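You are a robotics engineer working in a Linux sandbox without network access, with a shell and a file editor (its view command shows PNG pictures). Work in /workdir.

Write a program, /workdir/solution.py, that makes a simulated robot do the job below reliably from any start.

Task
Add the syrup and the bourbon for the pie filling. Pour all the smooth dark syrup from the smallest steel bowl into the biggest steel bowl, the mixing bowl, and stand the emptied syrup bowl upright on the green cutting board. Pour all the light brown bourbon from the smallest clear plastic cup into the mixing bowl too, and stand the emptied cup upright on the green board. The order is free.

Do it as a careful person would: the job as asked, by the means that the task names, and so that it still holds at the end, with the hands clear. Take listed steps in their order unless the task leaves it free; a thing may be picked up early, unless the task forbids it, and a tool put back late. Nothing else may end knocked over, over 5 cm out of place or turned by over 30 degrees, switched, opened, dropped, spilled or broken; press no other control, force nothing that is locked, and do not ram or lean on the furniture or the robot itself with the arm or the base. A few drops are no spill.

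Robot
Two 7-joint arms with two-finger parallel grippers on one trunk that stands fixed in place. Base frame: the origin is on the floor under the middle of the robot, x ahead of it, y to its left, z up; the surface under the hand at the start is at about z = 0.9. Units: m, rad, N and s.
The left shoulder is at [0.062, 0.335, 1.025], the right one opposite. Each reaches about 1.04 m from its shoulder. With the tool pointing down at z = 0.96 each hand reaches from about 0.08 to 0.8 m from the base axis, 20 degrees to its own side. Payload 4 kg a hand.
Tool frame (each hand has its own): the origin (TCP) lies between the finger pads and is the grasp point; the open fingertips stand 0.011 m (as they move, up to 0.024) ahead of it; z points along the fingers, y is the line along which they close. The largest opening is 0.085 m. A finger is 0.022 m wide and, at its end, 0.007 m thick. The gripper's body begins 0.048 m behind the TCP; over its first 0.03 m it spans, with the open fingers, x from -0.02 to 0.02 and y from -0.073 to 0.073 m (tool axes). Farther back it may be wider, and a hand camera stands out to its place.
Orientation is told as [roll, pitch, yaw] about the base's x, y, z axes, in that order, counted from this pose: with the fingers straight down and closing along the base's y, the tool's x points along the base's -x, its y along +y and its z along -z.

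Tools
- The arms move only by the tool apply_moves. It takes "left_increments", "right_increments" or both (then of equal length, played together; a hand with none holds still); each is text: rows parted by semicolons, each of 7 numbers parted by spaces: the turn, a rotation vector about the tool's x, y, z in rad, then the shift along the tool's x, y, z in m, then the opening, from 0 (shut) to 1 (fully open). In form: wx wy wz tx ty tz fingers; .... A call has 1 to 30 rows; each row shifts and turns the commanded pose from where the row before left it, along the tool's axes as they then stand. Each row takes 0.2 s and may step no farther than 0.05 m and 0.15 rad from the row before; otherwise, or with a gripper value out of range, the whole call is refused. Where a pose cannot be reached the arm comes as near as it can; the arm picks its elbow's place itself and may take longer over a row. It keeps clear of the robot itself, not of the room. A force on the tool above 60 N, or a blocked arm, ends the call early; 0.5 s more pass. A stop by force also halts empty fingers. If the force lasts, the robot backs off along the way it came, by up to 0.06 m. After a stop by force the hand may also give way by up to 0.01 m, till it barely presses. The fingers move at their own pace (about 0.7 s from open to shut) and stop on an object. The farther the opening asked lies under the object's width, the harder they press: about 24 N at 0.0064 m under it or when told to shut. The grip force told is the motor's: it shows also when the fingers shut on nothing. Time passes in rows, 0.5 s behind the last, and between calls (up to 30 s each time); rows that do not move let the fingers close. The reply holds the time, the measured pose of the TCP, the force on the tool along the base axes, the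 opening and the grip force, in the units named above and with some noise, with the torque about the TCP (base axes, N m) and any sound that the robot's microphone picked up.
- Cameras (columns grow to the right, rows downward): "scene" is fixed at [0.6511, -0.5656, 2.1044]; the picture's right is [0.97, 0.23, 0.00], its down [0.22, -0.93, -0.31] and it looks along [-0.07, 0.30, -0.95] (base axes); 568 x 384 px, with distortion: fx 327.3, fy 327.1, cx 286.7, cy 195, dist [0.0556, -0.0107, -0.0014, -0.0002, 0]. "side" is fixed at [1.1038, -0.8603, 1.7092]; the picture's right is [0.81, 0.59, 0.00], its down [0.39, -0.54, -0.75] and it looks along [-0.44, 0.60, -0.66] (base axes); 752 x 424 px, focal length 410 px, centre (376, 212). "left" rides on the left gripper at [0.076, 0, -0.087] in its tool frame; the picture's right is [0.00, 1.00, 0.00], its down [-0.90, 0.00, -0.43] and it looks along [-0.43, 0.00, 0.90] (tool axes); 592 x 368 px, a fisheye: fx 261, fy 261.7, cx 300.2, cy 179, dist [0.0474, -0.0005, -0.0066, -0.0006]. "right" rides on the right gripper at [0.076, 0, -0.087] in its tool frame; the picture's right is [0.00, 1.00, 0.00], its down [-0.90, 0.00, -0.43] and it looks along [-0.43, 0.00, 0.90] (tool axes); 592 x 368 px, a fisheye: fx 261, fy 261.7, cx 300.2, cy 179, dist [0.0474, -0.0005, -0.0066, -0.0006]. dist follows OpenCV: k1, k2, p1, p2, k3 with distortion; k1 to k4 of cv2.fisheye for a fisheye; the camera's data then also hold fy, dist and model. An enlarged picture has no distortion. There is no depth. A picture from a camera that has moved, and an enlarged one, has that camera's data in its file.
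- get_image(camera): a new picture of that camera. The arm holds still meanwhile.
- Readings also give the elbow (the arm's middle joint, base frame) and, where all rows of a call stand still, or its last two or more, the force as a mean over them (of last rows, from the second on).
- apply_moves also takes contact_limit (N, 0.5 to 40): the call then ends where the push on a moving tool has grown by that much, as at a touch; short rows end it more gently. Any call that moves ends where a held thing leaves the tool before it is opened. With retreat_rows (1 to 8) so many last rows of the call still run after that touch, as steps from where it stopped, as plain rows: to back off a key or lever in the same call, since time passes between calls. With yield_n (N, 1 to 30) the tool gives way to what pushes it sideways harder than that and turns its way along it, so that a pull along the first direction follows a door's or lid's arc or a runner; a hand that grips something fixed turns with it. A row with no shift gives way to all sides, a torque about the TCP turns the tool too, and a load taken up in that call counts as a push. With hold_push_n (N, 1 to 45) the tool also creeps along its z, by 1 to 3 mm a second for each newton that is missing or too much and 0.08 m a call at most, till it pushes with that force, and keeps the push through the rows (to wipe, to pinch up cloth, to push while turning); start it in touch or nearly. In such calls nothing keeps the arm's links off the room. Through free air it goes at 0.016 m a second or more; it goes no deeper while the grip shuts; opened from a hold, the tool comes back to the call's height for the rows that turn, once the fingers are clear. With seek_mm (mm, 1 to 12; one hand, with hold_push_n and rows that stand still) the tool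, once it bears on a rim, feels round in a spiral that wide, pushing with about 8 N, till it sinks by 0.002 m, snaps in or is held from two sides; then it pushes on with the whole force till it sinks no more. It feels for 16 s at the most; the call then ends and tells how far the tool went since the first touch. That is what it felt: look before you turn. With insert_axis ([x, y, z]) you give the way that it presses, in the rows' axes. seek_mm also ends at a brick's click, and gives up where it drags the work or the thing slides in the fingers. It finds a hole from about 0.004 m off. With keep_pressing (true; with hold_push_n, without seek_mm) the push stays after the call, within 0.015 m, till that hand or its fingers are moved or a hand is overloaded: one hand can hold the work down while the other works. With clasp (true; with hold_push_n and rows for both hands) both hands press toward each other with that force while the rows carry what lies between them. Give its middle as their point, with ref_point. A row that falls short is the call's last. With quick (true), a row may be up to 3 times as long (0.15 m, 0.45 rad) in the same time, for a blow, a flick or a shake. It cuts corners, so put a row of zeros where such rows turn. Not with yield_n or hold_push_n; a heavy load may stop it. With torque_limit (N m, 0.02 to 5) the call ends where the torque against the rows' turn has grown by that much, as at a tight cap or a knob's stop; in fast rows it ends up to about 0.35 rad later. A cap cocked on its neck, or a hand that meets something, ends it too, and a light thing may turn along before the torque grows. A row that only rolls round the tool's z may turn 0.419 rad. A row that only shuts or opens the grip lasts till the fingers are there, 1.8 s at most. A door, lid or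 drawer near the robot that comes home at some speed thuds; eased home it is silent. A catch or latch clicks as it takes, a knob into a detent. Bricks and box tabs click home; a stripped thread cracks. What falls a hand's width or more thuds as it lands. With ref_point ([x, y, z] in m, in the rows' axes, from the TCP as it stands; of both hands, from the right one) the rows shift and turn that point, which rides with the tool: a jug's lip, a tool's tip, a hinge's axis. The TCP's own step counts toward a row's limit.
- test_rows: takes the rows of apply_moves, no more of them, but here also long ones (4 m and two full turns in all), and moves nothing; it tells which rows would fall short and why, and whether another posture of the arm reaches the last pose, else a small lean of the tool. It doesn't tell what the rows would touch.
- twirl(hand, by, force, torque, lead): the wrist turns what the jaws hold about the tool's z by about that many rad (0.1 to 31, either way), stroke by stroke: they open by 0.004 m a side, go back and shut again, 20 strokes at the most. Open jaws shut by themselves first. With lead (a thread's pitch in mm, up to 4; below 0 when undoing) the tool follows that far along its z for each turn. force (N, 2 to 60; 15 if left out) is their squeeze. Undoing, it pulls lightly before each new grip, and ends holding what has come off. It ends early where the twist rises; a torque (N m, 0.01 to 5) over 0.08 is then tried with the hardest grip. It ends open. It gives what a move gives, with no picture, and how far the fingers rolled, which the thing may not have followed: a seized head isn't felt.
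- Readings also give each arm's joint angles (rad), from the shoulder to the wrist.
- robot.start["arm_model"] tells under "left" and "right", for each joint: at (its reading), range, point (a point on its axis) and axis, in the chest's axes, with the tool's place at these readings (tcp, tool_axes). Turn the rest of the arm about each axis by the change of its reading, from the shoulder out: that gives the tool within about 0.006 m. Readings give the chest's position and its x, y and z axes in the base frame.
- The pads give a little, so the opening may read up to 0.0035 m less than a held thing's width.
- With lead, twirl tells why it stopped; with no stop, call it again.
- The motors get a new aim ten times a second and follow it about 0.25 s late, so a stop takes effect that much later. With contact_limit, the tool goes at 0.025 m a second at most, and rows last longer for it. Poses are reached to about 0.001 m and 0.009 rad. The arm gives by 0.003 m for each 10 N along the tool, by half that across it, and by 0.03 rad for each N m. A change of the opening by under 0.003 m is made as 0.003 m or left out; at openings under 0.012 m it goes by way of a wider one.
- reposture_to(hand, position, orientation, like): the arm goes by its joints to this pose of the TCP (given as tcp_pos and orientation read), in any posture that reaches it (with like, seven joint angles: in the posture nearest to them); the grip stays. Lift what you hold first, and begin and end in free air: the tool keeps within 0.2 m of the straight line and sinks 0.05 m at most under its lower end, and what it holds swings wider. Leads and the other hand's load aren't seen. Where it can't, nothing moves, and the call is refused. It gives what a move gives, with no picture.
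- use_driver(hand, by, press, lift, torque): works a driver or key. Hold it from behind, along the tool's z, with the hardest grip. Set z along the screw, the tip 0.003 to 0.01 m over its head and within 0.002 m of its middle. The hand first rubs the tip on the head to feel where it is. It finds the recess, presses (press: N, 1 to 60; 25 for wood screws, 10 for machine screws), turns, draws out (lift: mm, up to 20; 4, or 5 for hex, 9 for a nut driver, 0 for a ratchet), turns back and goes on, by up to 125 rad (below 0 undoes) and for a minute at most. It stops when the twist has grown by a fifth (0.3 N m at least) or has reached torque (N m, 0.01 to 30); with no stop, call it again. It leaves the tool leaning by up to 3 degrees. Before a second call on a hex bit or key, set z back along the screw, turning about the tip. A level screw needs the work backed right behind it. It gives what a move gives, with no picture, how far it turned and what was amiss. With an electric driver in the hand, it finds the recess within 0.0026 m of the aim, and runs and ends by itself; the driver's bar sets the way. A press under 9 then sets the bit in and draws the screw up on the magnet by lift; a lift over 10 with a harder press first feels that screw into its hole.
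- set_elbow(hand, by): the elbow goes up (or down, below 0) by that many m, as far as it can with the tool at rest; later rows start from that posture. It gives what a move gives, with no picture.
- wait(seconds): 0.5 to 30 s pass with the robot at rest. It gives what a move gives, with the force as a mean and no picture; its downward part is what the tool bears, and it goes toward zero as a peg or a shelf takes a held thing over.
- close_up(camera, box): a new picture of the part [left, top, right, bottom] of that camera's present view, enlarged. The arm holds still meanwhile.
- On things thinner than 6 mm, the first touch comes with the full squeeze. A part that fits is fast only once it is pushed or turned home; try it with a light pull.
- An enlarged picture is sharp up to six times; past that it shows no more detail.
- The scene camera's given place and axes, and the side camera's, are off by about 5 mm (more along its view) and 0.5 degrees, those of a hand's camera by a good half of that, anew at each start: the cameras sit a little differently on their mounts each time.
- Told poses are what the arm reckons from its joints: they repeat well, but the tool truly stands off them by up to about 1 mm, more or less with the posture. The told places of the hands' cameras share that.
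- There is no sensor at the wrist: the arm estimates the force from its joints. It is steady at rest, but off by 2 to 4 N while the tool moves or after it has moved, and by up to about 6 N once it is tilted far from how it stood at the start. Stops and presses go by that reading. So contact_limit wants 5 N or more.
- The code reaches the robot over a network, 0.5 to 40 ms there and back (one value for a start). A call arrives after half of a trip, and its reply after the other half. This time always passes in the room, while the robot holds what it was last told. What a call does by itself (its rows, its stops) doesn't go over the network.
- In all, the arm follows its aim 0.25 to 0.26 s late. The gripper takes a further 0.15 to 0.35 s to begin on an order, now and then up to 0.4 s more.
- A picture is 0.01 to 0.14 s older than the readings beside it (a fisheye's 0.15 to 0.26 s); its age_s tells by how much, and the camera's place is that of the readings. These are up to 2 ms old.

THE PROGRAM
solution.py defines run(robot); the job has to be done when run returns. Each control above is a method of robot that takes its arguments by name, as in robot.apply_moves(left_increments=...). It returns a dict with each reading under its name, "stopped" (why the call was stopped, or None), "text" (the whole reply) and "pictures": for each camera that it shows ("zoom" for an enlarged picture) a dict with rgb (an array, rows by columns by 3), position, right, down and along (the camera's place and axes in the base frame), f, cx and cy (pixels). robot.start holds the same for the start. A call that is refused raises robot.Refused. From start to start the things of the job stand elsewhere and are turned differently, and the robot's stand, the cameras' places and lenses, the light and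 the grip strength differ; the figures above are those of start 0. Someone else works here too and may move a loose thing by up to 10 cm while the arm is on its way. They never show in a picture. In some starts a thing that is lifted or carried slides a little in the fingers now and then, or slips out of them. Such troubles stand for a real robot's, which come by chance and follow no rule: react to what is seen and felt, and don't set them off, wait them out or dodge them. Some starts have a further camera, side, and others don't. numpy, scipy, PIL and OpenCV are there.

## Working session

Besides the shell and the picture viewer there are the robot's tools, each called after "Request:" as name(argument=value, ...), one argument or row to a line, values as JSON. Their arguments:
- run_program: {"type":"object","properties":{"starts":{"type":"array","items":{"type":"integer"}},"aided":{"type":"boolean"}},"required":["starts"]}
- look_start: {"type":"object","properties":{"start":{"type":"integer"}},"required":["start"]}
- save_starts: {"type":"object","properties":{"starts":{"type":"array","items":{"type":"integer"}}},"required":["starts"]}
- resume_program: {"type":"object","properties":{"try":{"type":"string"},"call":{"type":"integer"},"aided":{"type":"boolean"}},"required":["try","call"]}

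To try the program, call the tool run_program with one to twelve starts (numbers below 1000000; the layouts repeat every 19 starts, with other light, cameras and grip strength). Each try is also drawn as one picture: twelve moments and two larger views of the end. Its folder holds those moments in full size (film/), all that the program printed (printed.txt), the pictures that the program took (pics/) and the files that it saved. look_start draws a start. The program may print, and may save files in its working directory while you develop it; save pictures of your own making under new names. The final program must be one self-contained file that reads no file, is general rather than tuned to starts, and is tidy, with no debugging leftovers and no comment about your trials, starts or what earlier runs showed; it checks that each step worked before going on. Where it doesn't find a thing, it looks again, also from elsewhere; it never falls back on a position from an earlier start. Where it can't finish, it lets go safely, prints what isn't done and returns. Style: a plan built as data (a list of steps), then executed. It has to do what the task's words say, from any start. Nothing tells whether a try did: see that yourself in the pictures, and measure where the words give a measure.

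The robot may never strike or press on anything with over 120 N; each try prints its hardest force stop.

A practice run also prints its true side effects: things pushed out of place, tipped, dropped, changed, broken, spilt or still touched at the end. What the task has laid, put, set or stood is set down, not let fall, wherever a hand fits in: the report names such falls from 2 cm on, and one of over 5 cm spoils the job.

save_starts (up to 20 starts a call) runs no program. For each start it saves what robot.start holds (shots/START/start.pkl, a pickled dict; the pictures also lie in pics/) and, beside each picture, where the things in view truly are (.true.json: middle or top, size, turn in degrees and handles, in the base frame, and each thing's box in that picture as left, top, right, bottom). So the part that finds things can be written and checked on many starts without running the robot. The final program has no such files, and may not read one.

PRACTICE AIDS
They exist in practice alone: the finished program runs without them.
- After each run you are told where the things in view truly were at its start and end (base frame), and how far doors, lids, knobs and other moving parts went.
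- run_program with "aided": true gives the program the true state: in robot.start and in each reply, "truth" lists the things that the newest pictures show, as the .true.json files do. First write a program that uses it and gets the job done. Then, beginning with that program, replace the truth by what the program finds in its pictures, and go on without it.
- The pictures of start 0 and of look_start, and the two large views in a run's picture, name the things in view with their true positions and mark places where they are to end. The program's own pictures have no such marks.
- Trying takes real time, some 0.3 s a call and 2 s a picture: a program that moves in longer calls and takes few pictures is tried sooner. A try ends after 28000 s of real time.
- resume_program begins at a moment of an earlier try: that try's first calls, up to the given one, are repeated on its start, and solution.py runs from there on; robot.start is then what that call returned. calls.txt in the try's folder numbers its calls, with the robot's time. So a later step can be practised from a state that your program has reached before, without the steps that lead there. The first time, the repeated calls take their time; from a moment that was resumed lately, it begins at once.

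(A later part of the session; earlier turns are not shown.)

```bash
cd /workdir/dev; cat p3_planning.py
```

```text
# ---------------------------------------------------------------- the arm's model

TOOL_LENGTH = 0.31          # from the wrist's bend to the TCP
EASY_REACH = 0.68           # from the shoulder to the wrist, with the elbow still well bent
FAR_REACH = 0.71            # the same, for short moves next to a standing vessel
TOOL_DOWN = np.diag([-1.0, 1.0, -1.0])


class Arm:
    """Kinematics for many joint vectors at once."""

    def __init__(self, start, hand):
        model, chest = start["arm_model"][hand], np.array(start["chest position"])
        self.hand, self.at = hand, np.array(model["at"])
        self.low, self.high = np.array(model["range"]).T
        self.points = np.array(model["point"]) + chest
        self.axes = np.array(model["axis"]) / np.linalg.norm(model["axis"], axis=1)[:, None]
        self.spin = np.cross(np.eye(3), self.axes[:, None])
        self.shoulder = self.points[1]
        axes = Rotation.from_matrix(np.array(model["tool_axes"]).T).as_matrix()
        self.tool = pose(axes, np.array(model["tcp"]) + chest)
        self.full_reach = 0.98 * self.stretch(np.linspace(self.low, self.high, 100)).max()

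    def chain(self, joints):
        """The tool's pose, and a point on each joint's axis and that axis."""
        rotation, offset = np.broadcast_to(np.eye(3), joints.shape[:-1] + (3, 3)), 0.0
        points, axes = [], []
        for i, spin in enumerate(self.spin):
            angle = (joints[..., i] - self.at[i])[..., None, None]
            points.append(rotation @ self.points[i] + offset)
            axes.append(rotation @ self.axes[i])
            rotation = rotation @ (np.eye(3) + np.sin(angle) * spin + (1 - np.cos(angle)) * spin @ spin)
            offset = points[-1] - rotation @ self.points[i]
        return pose(rotation, offset) @ self.tool, np.stack(points, -2), np.stack(axes, -2)

    def approach(self, joints, goal, rounds, free=np.ones(7)):
        """Joints that reach the goal with the least change, as the arm itself picks them."""
        for done in range(rounds + 1):
            tool, points, axes = self.chain(joints)
            swing = turn_vector(goal[:, :3, :3] @ np.swapaxes(tool[:, :3, :3], 1, 2))
            error = np.c_[goal[:, :3, 3] - tool[:, :3, 3], 0.3 * swing]
            if done == rounds:
                return joints, np.linalg.norm(error, axis=1)
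            rates = np.concatenate([np.cross(axes, tool[:, None, :3, 3] - points), 0.3 * axes], 2)
            rates *= free[:, None]
            square = np.swapaxes(rates, 1, 2) @ rates + 5e-5 * np.eye(6)
            step = (rates @ np.linalg.solve(square, error[..., None]))[..., 0]
            step *= 0.4 / np.maximum(np.abs(step).max(axis=1, keepdims=True), 0.4)
            joints = np.clip(joints + step, self.low, self.high)

    def follow(self, joints, paths):
        """The joints along each path, and by how much they miss it."""
        joints, states = np.broadcast_to(joints, (len(paths), 7)), []
        for goal in np.swapaxes(paths, 0, 1):
            states.append(self.approach(joints, goal, 3))
            joints = states[-1][0]
        return [np.stack(part, axis=1) for part in zip(*states)]

    def posture(self, goals):
        """For each goal, joints with the elbow up, and by how much they miss it."""
        wrist = backed(goals, TOOL_LENGTH)[:, :3, 3] - self.shoulder
        seed = np.tile([0, 0.5, 0, 1.4, 0, 0.4, -0.7], (len(goals), 1))
        seed[:, 0] = np.arctan2(wrist[:, 1], wrist[:, 0]) * self.axes[0, 2]
        joints, _ = self.approach(seed, goals, 15, free=np.array([1, 1, 0.3, 1, 0.5, 1, 1]))
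        return self.approach(joints, goals, 4)

    def stretch(self, joints):
        """The distance from the shoulder to the wrist."""
        return np.linalg.norm(self.chain(joints)[1][..., 5, :] - self.shoulder, axis=-1)

    def drawn_in(self, tools, reach=EASY_REACH):
        """The poses, shifted level toward the shoulder as far as this reach needs."""
        wrist = backed(tools, TOOL_LENGTH)[..., :3, 3] - self.shoulder
        level = wrist * [1, 1, 0]
        allowed = np.sqrt(np.maximum(reach ** 2 - wrist[..., 2:] ** 2, 0.01))
        excess = np.maximum(1 - allowed / np.linalg.norm(level, axis=-1, keepdims=True), 0)
        return shifted(tools, -level * excess)

    def links(self, joints):
        """Middles of balls along the arm from the elbow to the wrist, and along the upper arm."""
        points = self.chain(joints)[1]
        shares = np.linspace(0, 1, 5)[:, None]
        return [points[..., a, None, :] * (1 - shares) + points[..., b, None, :] * shares
                for a, b in ((3, 5), (1, 3))]

    def heading_to(self, point):
        return np.arctan2(point[..., 1] - self.shoulder[1], point[..., 0] - self.shoulder[0])


def hand_balls(opening):
    """The hand as balls in the tool's axes: x, y, z and radius. The fingertips come first."""
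    pad = 0.0425 * opening + 0.004
    knuckle = 0.034 + 0.02 * opening
    pairs = [(0, pad, 0.01, 0.011), (0, pad + 0.002, -0.012, 0.013), (0, pad + 0.008, -0.035, 0.018),
             (0, knuckle + 0.008, -0.04, 0.014), (0, knuckle, -0.06, 0.021), (0, 0.048, -0.085, 0.021),
             (0.055, 0.025, -0.153, 0.027)]
    middle = [(0, 0, -0.1, 0.04), (0, 0, -0.14, 0.042), (-0.038, 0, -0.102, 0.023),
              (0.08, 0, -0.098, 0.021), (0, 0, -0.19, 0.042), (0, 0, -0.25, 0.046)]
    return np.array([(x, side * y, z, r) for x, y, z, r in pairs for side in (-1, 1)] + middle)


# ---------------------------------------------------------------- choosing a way

LINK_RADIUS = 0.055
UNFIT = 500.0               # a way that costs this much can't be taken
FULL_TILT = np.radians(112)
CARRY_Z = BOARD_Z + MIXING_BOWL.height + 0.035      # of a carried vessel's foot
HOVER_Z = 1.17
LOOK_BACK = 0.085           # how far from its grip the hand takes its closest look


class Obstacles:
    """What stands on the table, as a few heights, each with a map of distances to things so high."""

    CORNER, CELL, SHAPE = np.array([-0.3, -1.0]), 0.004, (420, 500)

    def __init__(self):
        self.masks, self.maps = {}, {}

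    def cells(self, points):
        cells = np.rint((points[..., :2] - self.CORNER) / self.CELL).astype(int)
        return tuple(np.moveaxis(np.clip(cells, 0, np.array(self.SHAPE) - 1), -1, 0))

    @classmethod
    def grid(cls):
        return np.moveaxis(np.indices(cls.SHAPE), 0, -1) * cls.CELL + cls.CORNER

    def add_points(self, points, top):
        self.masks.setdefault(top, np.ones(self.SHAPE, np.uint8))[self.cells(points)] = 0
        self.maps.pop(top, None)

    def add_disc(self, middle, radius, top):
        grid = self.grid()
        self.add_points(grid[apart(grid, middle) < radius], top)

    def distance(self, points):
        """From each point to the nearest thing."""
        nearest = np.full(points.shape[:-1], 1.0)
        cells = self.cells(points)
        for top, mask in self.masks.items():
            if top not in self.maps:
                self.maps[top] = cv2.distanceTransform(mask, cv2.DIST_L2, 5) * self.CELL
            above = np.maximum(points[..., 2] - top, 0)
            nearest = np.minimum(nearest, np.hypot(self.maps[top][cells], above))
        return nearest


def shortfall(value, wanted, unit):
    return (np.maximum(wanted - value, 0) / unit) ** 2


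@dataclass
class Way:
    """One choice of how to do a step: its cost, its poses and the joints at its two ends."""
    cost: float
    stops: list
    first_joints: np.ndarray
    last_joints: np.ndarray


class Planner:
    """Weighs ways for one arm among the obstacles and the other arm."""

    def __init__(self, arm, obstacles, other_arm):
        self.arm, self.obstacles, self.other_arm = arm, obstacles, other_arm

    def weigh(self, joints, paths, vessel, held=None, floor=TABLE_Z):
        """The cost of each path from these joints, and the joints at its end."""
        arm = self.arm
        states, miss = arm.follow(joints, paths)
        balls = hand_balls(vessel.opening)
        hand = carried(paths, balls[:, :3])
        forearm = arm.links(states)[0]
        room = (self.obstacles.distance(hand) - balls[:, 3]).min(axis=(1, 2))
        if held is not None:
            load = carried(paths @ held, vessel.outline)
            room = np.minimum(room, self.obstacles.distance(load).min(axis=(1, 2)))
        room = np.minimum(room, (hand[..., 4:, 2] - balls[4:, 3] - floor).min(axis=(1, 2)) + 0.012)
        arm_room = np.minimum(self.obstacles.distance(forearm), forearm[..., 2] - TABLE_Z - 0.05)
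        arm_room = arm_room.min(axis=(1, 2)) - LINK_RADIUS
        body = np.concatenate([hand[:, :, -6:], forearm], axis=2)[..., None, :]
        between_arms = np.linalg.norm(body - self.other_arm, axis=-1).min(axis=(1, 2, 3))
        joint_room = np.minimum(states - arm.low, arm.high - states).min(axis=1)
        spare_reach = arm.full_reach - arm.stretch(states).max(axis=1)
        cost = (shortfall(room, 0.035, 0.01) + shortfall(arm_room, 0.06, 0.02)
                + shortfall(between_arms, 0.2, 0.03) + shortfall(joint_room, 0.4, 0.15).sum(axis=1)
                + shortfall(spare_reach, 0.03, 0.008)
                + 0.1 * np.abs(np.diff(states, axis=1)).sum(axis=(1, 2)))
        unfit = ((miss.max(axis=1) > 0.002) | (room < 0.003) | (arm_room < 0.01)
                 | (between_arms < 0.13) | (joint_room.min(axis=1) < 0.04) | (spare_reach < 0.004))
        return cost + UNFIT * unfit, states[:, -1]

    def allows(self, joints, stops, vessel, held=None):
        """Whether the way through these poses is still fit to be taken."""
        return self.weigh(joints, through(*stops)[None], vessel, held)[0][0] < UNFIT

    def raised(self, tools, rise, reach=EASY_REACH):
        return self.arm.drawn_in(shifted(tools, np.maximum(rise, 0)[..., None] * Z), reach)

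    def lift_stops(self, vessel, held, tools):
        """Clear of where the vessel stands, and at carrying height."""
        rise = CARRY_Z + vessel.height - (tools @ held)[..., 2, 3]
        return [self.raised(tools, np.minimum(rise, 0.04), FAR_REACH), self.raised(tools, rise)]

    def back_stops(self, tools):
        """Drawn back from a standing vessel far enough to see it whole, and hovering over it."""
        away = backed(tools, LOOK_BACK + 0.04)
        return [self.arm.drawn_in(backed(tools, LOOK_BACK), FAR_REACH),
                self.raised(away, HOVER_Z - away[..., 2, 3])]

    def pick(self, vessel, grip, middle):
        """The best way in. Its stops: hovering, looking, gripping, lifted and at carrying height."""
        headings = self.arm.heading_to(middle) + np.radians(np.arange(-80, 81, 8))
        yaws = headings - np.arctan2(grip.tool[1, 2], grip.tool[0, 2])
        grasps = pose(turn_about(Z, yaws), middle) @ grip.tool
        held = np.linalg.inv(grip.tool)
        stops = [*self.back_stops(grasps)[::-1], grasps, *self.lift_stops(vessel, held, grasps)]
        first, miss = self.arm.posture(stops[0])
        floor = middle[2] - vessel.height
        going, joints = self.weigh(first, through(*stops[:3], steps=4), vessel, floor=floor)
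        lifting, last = self.weigh(joints, through(*stops[2:], steps=4), vessel, held, floor)
        cost = (going + lifting) / 2 + UNFIT * (miss > 0.002) + grip.cost
        cost += UNFIT * (np.maximum(going, lifting) >= UNFIT) + 0.5 * (headings - headings.mean()) ** 2
        best = cost.argmin()
        return Way(cost[best], [stop[best] for stop in stops], first[best], last[best])

    @staticmethod
    def pouring(vessel, held, mixing, lip, way, tilts):
        """Tool poses that tilt the vessel toward the bearing way, its lip over the mixing bowl."""
        lip, way = np.asarray(lip)[..., None], np.asarray(way)[..., None]
        tipping = turn_about(Z, way) @ turn_about(Y, tilts)
        frames = pose(tipping @ turn_about(Z, -lip), -vessel.rim * tipping[..., 0])
        tools = frames @ np.linalg.inv(held)
        balls = hand_balls(vessel.opening)[:-2]
        lowest = np.minimum((carried(tools, balls[:, :3])[..., 2] - balls[:, 3]).min(axis=-1),
                            carried(frames, vessel.outline)[..., 2].min(axis=-1))
        margin = np.interp(tilts, [0, 0.6], [0.035, 0.022])
        target = mixing - 0.015 * turn_about(Z, way)[..., 0]
        return shifted(tools, target + (margin - lowest)[..., None] * Z)

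    def pour(self, vessel, grip, held, joints, tool, mixing):
        """The best way to pour. Its stops: the pose over the mixing bowl, the lip and the bearing."""
        lips, ways = np.array(list(product(grip.lips, np.radians(np.arange(0, 360, 12))))).T
        tilting = self.pouring(vessel, held, mixing, lips, ways, np.linspace(0, FULL_TILT, 13))
        reach = np.linalg.norm(backed(tilting, TOOL_LENGTH)[..., :3, 3] - self.arm.shoulder, axis=-1)
        fit = np.argsort(reach.max(axis=1))[:max(10, np.sum(reach.max(axis=1) < 0.73))]
        lips, ways, tilting = lips[fit], ways[fit], tilting[fit]
        paths = np.concatenate([through(tool, tilting[:, 0], steps=14), tilting], axis=1)
        cost, _ = self.weigh(joints, paths, vessel, held)
        best = cost.argmin()
        back = np.concatenate([paths[best], tilting[best, ::-1]])
        last = self.arm.follow(joints, back[None])[0][0, -1]
        return Way(cost[best], [tilting[best, 0], lips[best], ways[best]], joints, last)

    def stand(self, vessel, held, joints, tool, spots):
        """The best way to one of the spots. Its stops: at carrying height, nearly down and down."""
        forward = np.linalg.inv(held)[:3, 2]
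        spot, aside = np.array(list(product(range(len(spots)), np.arange(-105, 106, 15)))).T
        x, y, room = spots[spot].T
        middles = np.c_[x, y, np.full(len(x), BOARD_Z + vessel.height)]
        yaws = self.arm.heading_to(middles) + np.radians(aside) - np.arctan2(forward[1], forward[0])
        downs = pose(turn_about(Z, yaws), middles) @ np.linalg.inv(held)
        stops = [*self.lift_stops(vessel, held, downs)[::-1], downs]
        paths = np.concatenate([through(tool, stops[0], steps=12), through(*stops, steps=3)], axis=1)
        going, landed = self.weigh(joints, paths, vessel, held, BOARD_Z)
        leaving, last = self.weigh(landed, through(downs, *self.back_stops(downs), steps=3), vessel,
                                   floor=BOARD_Z)
        cost = (going + leaving) / 2 + UNFIT * (np.maximum(going, leaving) >= UNFIT)
        cost += shortfall(room, 0.035, 0.01)
        best = cost.argmin()
        return Way(cost[best], [stop[best] for stop in stops], joints, last[best])
```

```bash
cd /workdir/dev; cat p4_body.py
```

```text
# ---------------------------------------------------------------- the robot's hands and cameras

class Body:
    """Moves the hands to poses in the base frame, and takes pictures."""

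    def __init__(self, robot):
        self.robot, self.state = robot, robot.start
        self.arms = {hand: Arm(robot.start, hand) for hand in HANDS}
        self.opening = dict.fromkeys(HANDS, 1.0)
        self.cameras = dict(robot.start["pictures"])
        self.mounts = {hand: np.linalg.inv(self.tool(hand)) @ self.camera_pose(self.cameras[hand])
                       for hand in HANDS}
        self.camera_error = {}
        self.loads = {}         # hand: a ball round what it holds, in the tool's axes

    @staticmethod
    def camera_pose(picture):
        return pose(np.c_[picture["right"], picture["down"], picture["along"]], picture["position"])

    def tool(self, hand):
        angles = Rotation.from_euler("xyz", self.state[f"{hand}_orientation"])
        return pose(angles.as_matrix() @ TOOL_DOWN, self.state[f"{hand}_tcp_pos"])

    def joints(self, hand):
        return np.array(self.state[f"{hand}_joint angles"])

    def width(self, hand):
        return self.state[f"{hand}_grip_width"]

    def play(self, hand, path, **options):
        """Goes through the poses, a row each. Returns why it stopped early, or None."""
        for first in range(0, len(path), 30):
            part = np.concatenate([self.tool(hand)[None], path[first:first + 30]])
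            steps = np.linalg.inv(part[:-1]) @ part[1:]
            rows = np.c_[turn_vector(steps[:, :3, :3]), steps[:, :3, 3],
                         np.full(len(steps), self.opening[hand])]
            text = ";".join(" ".join(f"{value:.6f}" for value in row) for row in rows)
            self.state = self.robot.apply_moves(**{f"{hand}_increments": text}, **options)
            if self.state["stopped"]:
                return self.state["stopped"]
            distance, angle = gap_between(self.tool(hand), part[-1])
            if distance > 0.012 or angle > 0.08:
                return "the arm fell short"
        return None

    def move(self, hand, goal, speed=0.18, **options):
        """Goes straight to the goal, easing in and out. Returns why it stopped early, or None."""
        distance, angle = gap_between(self.tool(hand), goal)
        rows = int(np.ceil(np.pi / 2 * max(distance, 0.35 * angle) / (0.2 * speed))) + 1
        return self.play(hand, blend(self.tool(hand), goal, eased(rows)), **options)

    def set_fingers(self, hand, opening):
        self.opening[hand] = opening
        self.play(hand, self.tool(hand)[None])
        self.rest(0.5)

    def rest(self, seconds):
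        self.state = self.robot.wait(seconds=seconds)

    def reposture(self, hand, joints):
        goal = self.arms[hand].chain(joints)[0]
        angles = Rotation.from_matrix(goal[:3, :3] @ TOOL_DOWN).as_euler("xyz")
        try:
            self.state = self.robot.reposture_to(hand=hand, position=goal[:3, 3].tolist(),
                                                 orientation=angles.tolist(), like=joints.tolist())
        except self.robot.Refused as refusal:
            raise Trouble(f"the {hand} arm can't change its posture: {refusal}") from None
        if self.state["stopped"]:
            raise Trouble(f"the {hand} arm was stopped: {self.state['stopped']}")

    def park(self, hand):
        """Takes the arm out to its own side, clear of the other arm and of the cameras' view."""
        arm = self.arms[hand]
        outward = np.radians(65) * np.sign(arm.shoulder[1]) * arm.axes[0, 2]
        joints = np.array([outward, 0.05, 0, 1.35, 0, 1.3, -0.7])
        if np.abs(self.joints(hand) - joints).max() < 0.2:
            return
        tool = self.tool(hand)
        if tool[2, 3] < HOVER_Z - 0.02:
            stopped = self.move(hand, arm.drawn_in(shifted(tool, (HOVER_Z - tool[2, 3]) * Z)))
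            if self.tool(hand)[2, 3] < HOVER_Z - 0.05:
                raise Trouble(f"the {hand} hand can't rise: {stopped}")
        self.reposture(hand, joints)

    def balls(self, hand, whole_arm):
        """The hand as balls in the base frame; with whole_arm, its arm and its load too."""
        balls = hand_balls(self.width(hand) / 0.085)
        if not whole_arm:
            return np.c_[carried(self.tool(hand), balls[:, :3]), balls[:, 3]]
        balls = np.vstack([balls, self.loads.get(hand, balls[0])])
        links = np.vstack(self.arms[hand].links(self.joints(hand)))
        return np.vstack([np.c_[carried(self.tool(hand), balls[:, :3]), balls[:, 3] + 0.02],
                          np.c_[links, np.full(len(links), LINK_RADIUS + 0.04)]])

    def prepared(self, camera, picture):
        """The picture with its camera's known error taken out and the robot masked off."""
        picture = dict(picture, position=picture["position"] - self.camera_error.get(camera, 0.0))
        balls = (self.balls(camera, whole_arm=False) if camera in HANDS
                 else np.vstack([self.balls(hand, whole_arm=True) for hand in HANDS]))
        return dict(picture, open=open_view(picture, balls))

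    def picture(self, camera):
        return self.prepared(camera, self.robot.get_image(camera=camera)["pictures"][camera])

    def close_up(self, camera, points):
        """An enlarged picture of these points, or the whole view where they are out of sight."""
        view = dict(self.cameras[camera])
        if camera in HANDS:
            right, down, along, position = (self.tool(camera) @ self.mounts[camera])[:3].T
            view.update(right=right, down=down, along=along, position=position)
        points = points + self.camera_error.get(camera, 0.0)
        pixels, size = project(view, points), view["rgb"].shape[1::-1]
        low, high = np.clip(pixels.min(axis=0), 0, size), np.clip(pixels.max(axis=0), 0, size)
        if (high - low).min() < 12:
            return self.picture(camera)
        reply = self.robot.close_up(camera=camera, box=[int(edge) for edge in (*low, *high)])
        return self.prepared(camera, reply["pictures"]["zoom"])


# ---------------------------------------------------------------- what is where

SURE_RIM = 0.58             # the least roundness that tells a rim from other round things
LIKELY_RIM = 0.47           # the least roundness of a rim that is where it is expected
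MOVED_AT_MOST = 0.11        # by someone else
BOARD_MARGIN = 0.03         # kept free between a vessel's foot and the board's edge


class Kitchen:
    """What the cameras have shown of the table."""

    def __init__(self, body):
        self.body = body
        self.fixed_cameras = [camera for camera in ("scene", "side") if camera in body.cameras]
        self.rims = {}          # vessel: the middle of its rim, while it stands
        self.others = []        # middle and radius of the other bowls and cups
        self.corners = None     # of the board
        self.covered = None     # the cells of the board's plan that something lies on
        self.slim = self.bulky = np.zeros((0, 3))

    def rim_height(self, vessel, middle):
        on_board = vessel is MIXING_BOWL or self.corners is not None and inside(self.corners, middle)
        return (BOARD_Z if on_board else TABLE_Z) + vessel.height

    def is_on_board(self, vessel):
        return bool(inside(self.corners, self.rims[vessel], vessel.wall[-1][0] + BOARD_MARGIN / 2))

    def measure(self, camera, vessel, guess, span):
        """Score, middle and brown share of the standing vessel, from a close picture round a guess."""
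        frame = pose(position=[*guess[:2], self.rim_height(vessel, guess)])
        picture = self.body.close_up(camera, carried(frame, circle(vessel.radius + span + 0.005, 0, 16)))
        score, frame = rim_near(picture, vessel, frame, span)
        return score, frame[:3, 3], brown_share(picture, vessel, frame)

    def track(self, vessel, cameras, span, least=LIKELY_RIM):
        """Sees the vessel anew near its last place. Returns its shift and its brown share."""
        before = self.rims[vessel]
        for camera in cameras:
            score, middle, brown = self.measure(camera, vessel, before, span)
            if score > least:
                self.rims[vessel] = middle
                return middle - before, brown
        raise Trouble(f"the {vessel.name} is no longer where it was")

    def views(self):
        """Pictures of the table: from the fixed cameras, then from the hands held over it."""
        for camera in self.fixed_cameras:
            yield camera, self.body.picture(camera)
        for hand, aside in product(HANDS, np.radians([-35, 10])):
            arm = self.body.arms[hand]
            heading = turn_about(Z, aside * np.sign(arm.shoulder[1]))
            goal = pose(heading, arm.shoulder) @ tool_dipping(np.radians(45), [0.5, 0, 0.25])
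            self.body.park(HANDS[hand == "left"])
            self.body.reposture(hand, arm.posture(goal[None])[0][0])
            yield hand, self.body.picture(hand)

    def candidates(self, picture, vessel):
        """Places in a wide picture that may be the vessel's, the likeliest first."""
        plan = table_plan(picture, TABLE_Z + vessel.height + 0.007)
        places = [middle for _, middle in plan.rings(vessel.rim - 0.001, 0.3)]
        if vessel is MIXING_BOWL:
            return places[:2]
        taken = [(middle, thing.radius) for thing, middle in self.rims.items() if thing is not vessel]
        taken += [thing for thing in round_things(picture) if thing[1] > vessel.radius + 0.006]
        return [place for place in places
                if all(apart(place, middle) > radius for middle, radius in taken)][:4]

    def find(self, vessel, full=False):
        """Seeks the standing vessel everywhere; with full, brown liquid in it speaks for it."""
        last = [self.rims.pop(vessel)] if vessel in self.rims else []
        for camera, wide in self.views():
            found = []
            for place in last + self.candidates(wide, vessel):
                score, middle, brown = self.measure(camera, vessel, place, 0.025)
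                if score > SURE_RIM:
                    found.append((score + full * min(brown, 0.2), middle))
                    if brown > 0.2 or not full:
                        break
            if found:
                self.rims[vessel] = max(found, key=lambda rim: rim[0])[1]
                return
        raise Trouble(f"the {vessel.name} is not to be seen standing anywhere")

    def align_fixed_cameras(self):
        """Takes the fixed cameras' errors out, by where they and a hand's camera see the mixing bowl."""
        guess = self.rims[MIXING_BOWL]
        hand = min(HANDS, key=lambda hand: apart(self.body.tool(hand)[:3, 3], guess))
        score, near, _ = self.measure(hand, MIXING_BOWL, guess, 0.035)
        if score < LIKELY_RIM:
            return
        self.rims[MIXING_BOWL] = near
        for camera in self.fixed_cameras:
            score, far, _ = self.measure(camera, MIXING_BOWL, near, 0.04)
            if score > LIKELY_RIM:
                self.body.camera_error[camera] = self.body.camera_error.get(camera, 0.0) + far - near

    def note_others(self):
        """Adds the other bowls and cups that the scene camera now shows to the known ones."""
        known = [(middle, vessel.radius) for vessel, middle in self.rims.items()]
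        known += [(middle, 0.02) for middle, _ in self.others]
        self.others += [(middle, radius) for middle, radius in round_things(self.body.picture("scene"))
                        if all(apart(middle, other) > size for other, size in known)]

    def find_board(self):
        for camera, wide in self.views():
            corners = board_corners(table_plan(wide, BOARD_Z))
            if corners is not None:
                self.corners, self.covered = corners, None
                return self.scan_board(camera)
        raise Trouble("the green board is not to be seen")

    def scan_board(self, camera="scene"):
        """Sees what lies on the board. What the robot hides stays as it was last seen, else taken."""
        middle = self.corners.mean(axis=0)
        picture = self.body.close_up(camera, middle + 1.03 * (self.corners - middle))
        plan = Plan(picture, pose(position=middle), np.abs(self.corners - middle).max(axis=0)[:2], 0.00125)
        board = inside(self.corners, plan.points, 0.012)
        for vessel, rim in self.rims.items():
            board &= ~hidden_by(picture, plan, vessel, rim)
        before = board if self.covered is None else self.covered
        self.covered = np.where(plan.seen, board_clutter(plan, board & plan.seen), before & board)
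        whole = cv2.morphologyEx(self.covered.astype(np.uint8), cv2.MORPH_CLOSE, disc(0.012, plan.cell))
        self.slim, self.bulky = plan.points[whole > 0], plan.points[opened(whole, 0.023, plan.cell)]

    def obstacles(self, without):
        obstacles = Obstacles()
        obstacles.add_points(self.slim, BOARD_Z + 0.035)
        obstacles.add_points(self.bulky, BOARD_Z + 0.075)
        for vessel, middle in self.rims.items():
            if vessel is not without:
                obstacles.add_disc(middle, vessel.radius, middle[2] + 0.002)
        for middle, radius in self.others:
            obstacles.add_disc(middle, radius + 0.003, middle[2] + 0.002)
        return obstacles

    def spots(self, vessel):
        """Rows of x, y and spare room for the roomiest places on the board."""
        grid = Obstacles.grid()
        edge = cv2.distanceTransform(inside(self.corners, grid).astype(np.uint8), cv2.DIST_L2, 5)
        to_edge = edge * Obstacles.CELL - BOARD_MARGIN - vessel.wall[-1][0]
        to_things = self.obstacles(vessel).distance(np.dstack([grid, np.zeros(Obstacles.SHAPE)]))
        room = np.where(to_edge > 0, np.minimum(to_things - vessel.radius, to_edge + 0.02), 0)
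        spots, left = [], room.copy()
        while len(spots) < 24 and left.max() > 0.005:
            cell = np.unravel_index(left.argmax(), left.shape)
            spots.append([*grid[cell], room[cell]])
            left[apart(grid, grid[cell]) < 0.022] = 0
        if not spots:
            raise Trouble(f"there is no room for the {vessel.name} on the board")
        return np.array(spots)
```

```bash
cd /workdir/dev; cat p5_job.py; cat wrap.py
```

```text
# ---------------------------------------------------------------- the steps

FULL_SHARE = 0.27           # more brown than this in a standing vessel is more than a last film
MOST_TROUBLES = 6           # with one vessel, before it is given up


@dataclass
class Hold:
    hand: str
    vessel: Vessel
    grip: Grip
    held: np.ndarray        # the vessel's frame in the tool's axes
    origin: np.ndarray      # the vessel's frame where it was taken up


class Cook:
    """Carries out the steps of the plan, and keeps the facts that they have brought about."""

    def __init__(self, robot):
        self.body = Body(robot)
        self.kitchen = Kitchen(self.body)
        self.facts = defaultdict(set)
        self.hold = None
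        self.grips_tried = Counter()

    def planner(self, hand, vessel):
        other = HANDS[hand == "left"]
        links = np.vstack(self.body.arms[other].links(self.body.joints(other)))
        return Planner(self.body.arms[hand], self.kitchen.obstacles(vessel), links)

    def move(self, hand, goal, **options):
        stopped = self.body.move(hand, goal, **options)
        if stopped:
            raise Trouble(f"the {hand} hand didn't get there: {stopped}")

    def clear_view(self):
        for hand in HANDS:
            self.body.park(hand)

    def track_mixing_bowl(self):
        """Returns how far it has moved since it was last seen."""
        cameras = [*self.kitchen.fixed_cameras, *HANDS]
        return np.linalg.norm(self.kitchen.track(MIXING_BOWL, cameras, MOVED_AT_MOST)[0])

    def glance_at_mixing_bowl(self):
        """The same before a move above its rim, where the arm may be hiding it."""
        with suppress(Trouble):
            self.track_mixing_bowl()

    # -- holding

    def in_fingers(self):
        return self.hold is not None and self.body.width(self.hold.hand) > self.hold.vessel.held_width[0]

    def check_hold(self):
        """Makes sure of the held vessel, and notes a slide in the fingers. Returns its brown share."""
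        hold, vessel = self.hold, self.hold.vessel
        if not self.in_fingers():
            raise Trouble(f"the {vessel.name} has slipped out of the fingers")
        tool = self.body.tool(hold.hand)
        view = carried(tool @ hold.held, circle(vessel.radius + 0.02, 0, 16))
        picture = self.body.close_up(hold.hand, view)
        score, seat = seat_in_fingers(picture, vessel, tool, hold.held)
        shift, swing = gap_between(np.linalg.inv(hold.held), np.linalg.inv(seat))
        if score > SURE_RIM and (shift > 0.012 or swing > 0.21):
            hold.held = seat
        return brown_share(picture, vessel, tool @ seat)

    def lift(self):
        """Takes the held vessel gently up to carrying height."""
        hand, vessel = self.hold.hand, self.hold.vessel
        for stop in self.planner(hand, vessel).lift_stops(vessel, self.hold.held, self.body.tool(hand)):
            self.move(hand, stop, speed=0.04)

    def set_down(self, frame):
        """Lowers the held vessel into this frame until it is felt to stand, and lets go."""
        hold, body = self.hold, self.body
        hand, vessel = hold.hand, hold.vessel
        down = frame @ np.linalg.inv(hold.held)
        near, _ = self.planner(hand, vessel).lift_stops(vessel, hold.held, down)
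        self.move(hand, near, speed=0.08)
        self.check_hold()
        down = frame @ np.linalg.inv(hold.held)
        self.move(hand, shifted(down, 0.033 * Z), speed=0.05)
        for limit in (5, 8):
            body.move(hand, shifted(down, -0.01 * Z), speed=0.02, contact_limit=limit)
            height = body.tool(hand)[2, 3] - down[2, 3]
            if height < 0.007:
                break
        if height > 0.026:
            raise Trouble(f"the {vessel.name} met something before it was down")
        self.kitchen.rims[vessel] = frame[:3, 3]
        self.facts[vessel].discard("dropped")
        self.let_go()

    def let_go(self):
        """Opens the fingers and, near the table, draws them back the way they came."""
        hand, vessel = self.hold.hand, self.hold.vessel
        self.body.set_fingers(hand, vessel.opening)
        self.hold = None
        self.body.loads.clear()
        self.facts[vessel].discard("held")
        self.draw_back(hand)

    def draw_back(self, hand):
        tool = self.body.tool(hand)
        if tool[2, 3] < BOARD_Z + MIXING_BOWL.height:
            self.move(hand, self.body.arms[hand].drawn_in(backed(tool, LOOK_BACK), FAR_REACH), speed=0.08)

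    def put_on_board(self):
        """Stands the held vessel on a place that is still seen to be free when the hand is over it."""
        hold, body, kitchen = self.hold, self.body, self.kitchen
        hand, vessel, way = hold.hand, hold.vessel, None
        for _ in range(5):
            self.glance_at_mixing_bowl()
            kitchen.scan_board()
            planner, joints = self.planner(hand, vessel), body.joints(hand)
            if way and planner.allows(joints, way.stops, vessel, hold.held):
                return self.set_down(frame)
            way = planner.stand(vessel, hold.held, joints, body.tool(hand), kitchen.spots(vessel))
            if way.cost >= UNFIT:
                break
            frame = way.stops[-1] @ hold.held
            self.move(hand, way.stops[0], speed=0.12)
        raise Awkward(f"no free place on the board is in reach for the {vessel.name}")

    def put_back(self):
        """Stands the held vessel where it was taken up."""
        hold = self.hold
        down = hold.origin @ np.linalg.inv(hold.held)
        _, high = self.planner(hold.hand, hold.vessel).lift_stops(hold.vessel, hold.held, down)
        self.move(hold.hand, high, speed=0.1)
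        self.set_down(hold.origin)

    def recover(self, take_anew):
        """After trouble: the vessel held on at carrying height, or else stood and the hands clear."""
        self.body.rest(1)
        if self.in_fingers():
            self.lift()
            if not take_anew:
                return
            try:
                self.put_on_board()
            except Awkward:
                self.put_back()
        elif self.hold:
            self.facts[self.hold.vessel] |= {"dropped"}
            print(f"The {self.hold.vessel.name} fell from the fingers; some of its liquid may be spilt.")
            self.let_go()
        else:
            for hand in HANDS:
                self.draw_back(hand)
        self.clear_view()

    # -- the plan's actions

    def look_round(self, vessel):
        self.kitchen.find(vessel)
        self.kitchen.align_fixed_cameras()
        self.clear_view()
        self.kitchen.find_board()
        self.facts[vessel].add("found")

    def survey(self, vessel):
        """Sees anew where the vessel and all that may be in its way stand."""
        kitchen = self.kitchen
        self.clear_view()
        kitchen.find(MIXING_BOWL)
        for thing in (SYRUP_BOWL, BOURBON_CUP):
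            try:
                kitchen.find(thing, full="emptied" not in self.facts[thing])
            except Trouble:
                if thing is vessel:
                    raise
        self.clear_view()
        kitchen.find_board()
        kitchen.others = []
        kitchen.note_others()

    def choose_grip(self, vessel):
        """The hand, grip and way to the vessel that serve best for picking, pouring and standing."""
        middle, mixing = self.kitchen.rims[vessel], self.kitchen.rims[MIXING_BOWL]
        planners = {hand: self.planner(hand, vessel) for hand in HANDS}
        picks = [(planners[hand].pick(vessel, grip, middle), hand, grip)
                 for hand, grip in product(HANDS, vessel.grips)]
        spots, best, least = self.kitchen.spots(vessel), None, np.inf
        for pick, hand, grip in sorted(picks, key=lambda choice: choice[0].cost):
            if pick.cost >= min(least, UNFIT):
                break
            held = np.linalg.inv(grip.tool)
            pour = planners[hand].pour(vessel, grip, held, pick.last_joints, pick.stops[-1], mixing)
            stand = planners[hand].stand(vessel, held, pour.last_joints, pour.stops[0], spots)
            cost = pick.cost + pour.cost + stand.cost + 3 * self.grips_tried[hand, grip]
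            if cost < least:
                best, least = (hand, grip, pick), cost
        if best is None:
            raise Trouble(f"the {vessel.name} is out of reach")
        self.grips_tried[best[:2]] += 1
        return best

    def approach(self, hand, vessel, way):
        """Brings the open fingers round the vessel, aiming anew at each stop. Returns the grasp."""
        body, kitchen = self.body, self.kitchen
        body.reposture(hand, way.first_joints)
        body.set_fingers(hand, vessel.opening)
        kitchen.note_others()
        stops = np.array(way.stops[1:4])
        for span in (0.035, 0.02):
            stops = shifted(stops, kitchen.track(vessel, [hand], span)[0])
            if not self.planner(hand, vessel).allows(body.joints(hand), [body.tool(hand), *stops], vessel):
                raise Trouble(f"the way to the {vessel.name} is no longer free")
            self.move(hand, stops[0], speed=0.15)
        self.move(hand, stops[1], contact_limit=8)
        if np.linalg.norm(kitchen.track(vessel, [hand], 0.02)[0]) > 0.012:
            raise Trouble(f"the {vessel.name} has moved")
        return stops[1]

    def pick_up(self, vessel):
        body, facts = self.body, self.facts[vessel]
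        self.survey(vessel)
        if "emptied" in facts and "dropped" not in facts and self.kitchen.is_on_board(vessel):
            facts.add("stood")
            return
        hand, grip, way = self.choose_grip(vessel)
        origin = self.approach(hand, vessel, way) @ np.linalg.inv(grip.tool)
        body.set_fingers(hand, vessel.squeeze)
        least, most = vessel.held_width
        if not least < body.width(hand) < most:
            body.set_fingers(hand, vessel.opening)
            raise Trouble(f"the fingers didn't close on the {vessel.name}")
        self.hold = Hold(hand, vessel, grip, np.linalg.inv(body.tool(hand)) @ origin, origin)
        body.loads[hand] = [*self.hold.held[:3, 3], vessel.radius + 0.01]
        del self.kitchen.rims[vessel]
        facts.add("held")
        self.lift()
        self.check_hold()

    def carry_over(self, vessel):
        """Holds the vessel over the mixing bowl. Returns the tool's poses for any tilts."""
        hold, body = self.hold, self.body
        self.glance_at_mixing_bowl()
        for _ in range(4):
            held, mixing = hold.held, self.kitchen.rims[MIXING_BOWL]
            way = self.planner(hold.hand, vessel).pour(vessel, hold.grip, held, body.joints(hold.hand),
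                                                       body.tool(hold.hand), mixing)
            if way.cost >= UNFIT:
                raise Awkward(f"the {vessel.name} can't be tilted over the mixing bowl from here")
            over, lip, bearing = way.stops
            self.move(hold.hand, over, speed=0.12)
            self.check_hold()
            if self.track_mixing_bowl() < 0.015 and hold.held is held:
                return lambda tilts: Planner.pouring(vessel, held, mixing, lip, bearing, tilts)
        raise Trouble(f"the {vessel.name} doesn't come to rest over the mixing bowl")

    def pour(self, vessel):
        hold, body = self.hold, self.body
        tilted = self.carry_over(vessel)
        stopped = body.play(hold.hand, tilted(FULL_TILT * eased(50)))
        if not stopped:
            for _ in range(4):
                body.rest(4)
                if self.check_hold() < 0.05:
                    break
            self.facts[vessel].add("emptied")
        if self.in_fingers():
            tilt = min(lean_of(body.tool(hold.hand) @ hold.held), FULL_TILT)
            stopped = body.play(hold.hand, tilted(tilt * (1 - eased(28)))) or stopped
        if stopped:
            raise Awkward(f"the tilting was stopped: {stopped}")
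        self.check_hold()

    def stand(self, vessel):
        hand = self.hold.hand
        self.put_on_board()
        self.confirm(vessel, self.kitchen.track(vessel, [hand], 0.025)[1])

    def confirm(self, vessel, brown):
        """Notes the just seen vessel as stood, if it is on the board and empty."""
        if brown > FULL_SHARE:
            self.facts[vessel].discard("emptied")
            raise Trouble(f"the {vessel.name} is not empty")
        if not self.kitchen.is_on_board(vessel):
            raise Trouble(f"the {vessel.name} is not on the board")
        self.facts[vessel].add("stood")

    def inspect(self, vessel):
        """With the hands clear, sees that the vessel still stands as it should."""
        self.facts[vessel].discard("stood")
        self.clear_view()
        self.kitchen.find_board()
        self.confirm(vessel, self.kitchen.track(vessel, self.kitchen.fixed_cameras, 0.025)[1])
        self.facts[vessel].add("inspected")


# ---------------------------------------------------------------- the plan

@dataclass
class Step:
    words: str
    action: Callable
    vessel: Vessel
    unless: set             # the step is open until one of these facts holds for its vessel


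PLAN = [
    Step("find the mixing bowl and the board", Cook.look_round, MIXING_BOWL, {"found"}),
    Step("pick up the syrup bowl", Cook.pick_up, SYRUP_BOWL, {"held", "stood"}),
    Step("pour the syrup into the mixing bowl", Cook.pour, SYRUP_BOWL, {"emptied"}),
    Step("stand the syrup bowl on the board", Cook.stand, SYRUP_BOWL, {"stood"}),
    Step("pick up the bourbon cup", Cook.pick_up, BOURBON_CUP, {"held", "stood"}),
    Step("pour the bourbon into the mixing bowl", Cook.pour, BOURBON_CUP, {"emptied"}),
    Step("stand the bourbon cup on the board", Cook.stand, BOURBON_CUP, {"stood"}),
    Step("see the empty syrup bowl on the board", Cook.inspect, SYRUP_BOWL, {"inspected"}),
    Step("see the empty bourbon cup on the board", Cook.inspect, BOURBON_CUP, {"inspected"}),
]


def run(robot):
    cook, troubles = Cook(robot), Counter()

    def open_steps():
        return [step for step in PLAN if not step.unless & cook.facts[step.vessel]]

    while troubles[MIXING_BOWL] < MOST_TROUBLES:
        step = next((step for step in open_steps() if troubles[step.vessel] < MOST_TROUBLES), None)
        if step is None or cook.hold and cook.hold.vessel is not step.vessel:
            break
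        try:
            step.action(cook, step.vessel)
            continue
        except (Trouble, robot.Refused) as trouble:
            print(f"Trouble in the step '{step.words}': {trouble}.")
            troubles[step.vessel] += 1
            take_anew = isinstance(trouble, Awkward) or troubles[step.vessel] == MOST_TROUBLES
        for _ in range(3):
            try:
                cook.recover(take_anew)
                break
            except (Trouble, robot.Refused) as trouble:
                print(f"Trouble in getting clear: {trouble}.")
    print("\n".join(f"Not done: {step.words}." for step in open_steps()) or "The job is done.")


# ======== practice logging (not part of the program)
import sys as _sys, time as _time, pickle as _pickle
_N = {"syrup bowl": "syrup bowl", "bourbon cup": "portion cup", "mixing bowl": "mixing bowl"}
_log = open("log.txt", "w", buffering=1)
_S = {"truth": {}, "pic": 0, "t": 0, "n": 0}
def L(*a): print("%6.1f" % _S["t"], *a, file=_log)
def mm(v): return np.round(np.asarray(v) * 1e3, 1).tolist()
class _Proxy:
    def __init__(s, r):
        s._r = r; s.start = r.start; s.Refused = r.Refused; s._take(r.start)
    def _take(s, rep):
        _S["t"] = rep.get("t", _S["t"])
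        for t in rep.get("truth", []):
            old = _S["truth"].get(t["name"])
            if old and "centre" in t and t["name"] != "egg yolk" and t["name"] != _S.get("holding") and np.linalg.norm(np.subtract(t["centre"], old["centre"])) > 0.0025:
                L("  TRUTH moved", t["name"], old["centre"], "->", t["centre"], t.get("tilt"))
            _S["truth"][t["name"]] = t
    def __getattr__(s, n):
        def call(**k):
            _S["n"] += 1
            t0 = _time.time()
            try: rep = getattr(s._r, n)(**k); c = _S.setdefault("times", {}).setdefault(n, [0, 0]); c[0] += 1; c[1] = round(c[1] + _time.time() - t0, 1)
            except s.Refused as e:
                L("  REFUSED", n, e); raise
            s._take(rep)
            extra = [(a, b) for a, b in rep.items() if a not in ("text", "truth", "pictures", "stopped", "taken", "t") and not a.startswith(("left_", "right_", "chest")) and "allow a turn" not in a and n != "close_up"]
            extra = [e for e in extra if not e[0].startswith("stopped")]
            if rep.get("stopped") or extra: L("  call", _S["n"], n, str(rep.get("stopped")).replace("the force on the tool changed by as much as was asked; the commanded pose now lies on the row's line, as far along as the tool got", "touch")[:200], str(extra)[:250])
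            for p in rep.get("pictures", {}).values(): p["n"] = _S["n"]
            return rep
        return call
def _true(v):
    t = _S["truth"].get(_N[v.name]); return t
def _wrap(obj, name, after):
    f = getattr(obj, name)
    def g(*a, **k):
        r = f(*a, **k); after(r, *a, **k); return r
    setattr(obj, name, g)
def _save(kind, **k):
    k["picture"] = dict(k["picture"], rgb=cv2.imencode(".png", k["picture"]["rgb"])[1], open=cv2.imencode(".png", k["picture"]["open"])[1])
    _pickle.dump(k, open("d_%03d_%s.pkl" % (_S["n"], kind), "wb"))
def _measure(r, self, camera, vessel, guess, span):
    t = _true(vessel); e = mm(r[1][:2] - t["centre"][:2]) if t else np.round(r[1], 3)
    L("measure", _S["n"], camera, vessel.name, "span %.0f" % (span * 1e3), "score %.2f" % r[0], "err", e, "brown %.2f" % r[2])
    _save("measure", picture=_S["last"], camera=camera, vessel=vessel.name, guess=guess, span=span, true=t, found=r[1])
_wrap(Kitchen, "measure", _measure)
_sif = seat_in_fingers
def seat_in_fingers(picture, vessel, tool, held):
    s, seat = _sif(picture, vessel, tool, held); t = _true(vessel); h = _S["cook"].hold
    frame, f = tool @ held, tool @ seat
    c = lambda F: F[:3, 3] - F[:3, 2] * (vessel.height - 0.001) / 2
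    b = _S["cook"].body
    L("held", _S["n"], vessel.name, "score %.2f" % s, "w", b.width(h.hand) if h else None, "lean exp %.0f est %.0f" % (np.degrees(lean_of(frame)), np.degrees(lean_of(f))),
      *(("true", t["tilt"], "exp-true", mm(c(frame) - t["centre"]), "est-true", mm(c(f) - t["centre"])) if t else ("est-exp", mm(c(f) - c(frame)))), "brown %.2f" % brown_share(picture, vessel, f),
      "gap %.0f mm %.0f deg" % tuple(np.array(gap_between(np.linalg.inv(held), np.linalg.inv(seat))) * [1e3, 57.3]))
    _save("held", picture=picture, vessel=vessel.name, frame=frame, found=f, true=t, tool=tool)
    return s, seat
def _way(kind):
    def after(r, self, vessel, *a, **k):
        if _sys._getframe(2).f_code.co_name != "choose_grip": L("way", kind, "cost %.1f" % r.cost, "q", np.round(r.last_joints, 2).tolist(), *(np.round(np.degrees(r.stops[1:])) if kind == "pour" else [np.round(r.stops[2][:3, 3], 3), np.round(r.stops[2][:3, 2], 2)]))
    return after
_wrap(Planner, "pour", _way("pour")); _wrap(Planner, "stand", _way("stand"))
_wrap(Cook, "choose_grip", lambda r, self, v: L("grip", v.name, r[0], v.grips.index(r[1]), "cost %.1f" % r[2].cost, np.round(r[2].stops[2][:3, 2], 2), np.round(r[2].first_joints, 2).tolist()))
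_wrap(Cook, "__init__", lambda r, self, robot: _S.update(cook=self))
def _clutter(r, self, *a):
    L("board", _S["n"], "slim", len(self.slim), "bulky", len(self.bulky), "corners", np.round(self.corners[:, :2], 3).tolist())
    _pickle.dump(dict(corners=self.corners, slim=self.slim[::3], bulky=self.bulky[::3], rims={v.name: m for v, m in self.rims.items()}, others=self.others, err=self.body.camera_error, n=_S["n"]), open("d_%03d_board.pkl" % _S["n"], "wb"))
_wrap(Kitchen, "scan_board", _clutter)
_cu = Body.close_up
def _close_up(self, camera, points):
    p = _cu(self, camera, points)
    if _sys._getframe(1).f_code.co_name == "scan_board": _save("boardpic", picture=p)
    _S["last"] = p
    return p
Body.close_up = _close_up
def _fingers(r, self, hand, opening):
    L("fingers", _S["n"], hand, opening, "w", self.width(hand), "force", self.state[hand + "_grip_force"], "tcp", self.state[hand + "_tcp_pos"], [(n, t["centre"], t["tilt"]) for n, t in _S["truth"].items() if n in ("syrup bowl", "portion cup") and np.linalg.norm(self.tool(hand)[:3, 3] - t["centre"]) < 0.12])
    near = [n for n, t in _S["truth"].items() if n in ("syrup bowl", "portion cup") and np.linalg.norm(self.tool(hand)[:3, 3] - t["centre"]) < 0.1]
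    _S["holding"] = near[0] if opening < 0.2 + 0.6 * (near == ["portion cup"]) and near else None
_wrap(Body, "set_fingers", _fingers)
_wrap(Kitchen, "note_others", lambda r, self: L("others", [(np.round(m[:2], 3).tolist(), round(float(x), 3)) for m, x in self.others]))
_wrap(Planner, "allows", lambda r, *a, **k: r or L("NOT ALLOWED"))
_print = print
def print(*a, **k):
    if "file" not in k: L("PRINT", *a)
    _print(*a, **k)
_run = run
def run(robot):
    t0 = _time.time()
    try: _run(_Proxy(robot))
    finally: L("end; real %.0f s, cpu %.0f s" % (_time.time() - t0, _time.process_time()), _S["times"])
```

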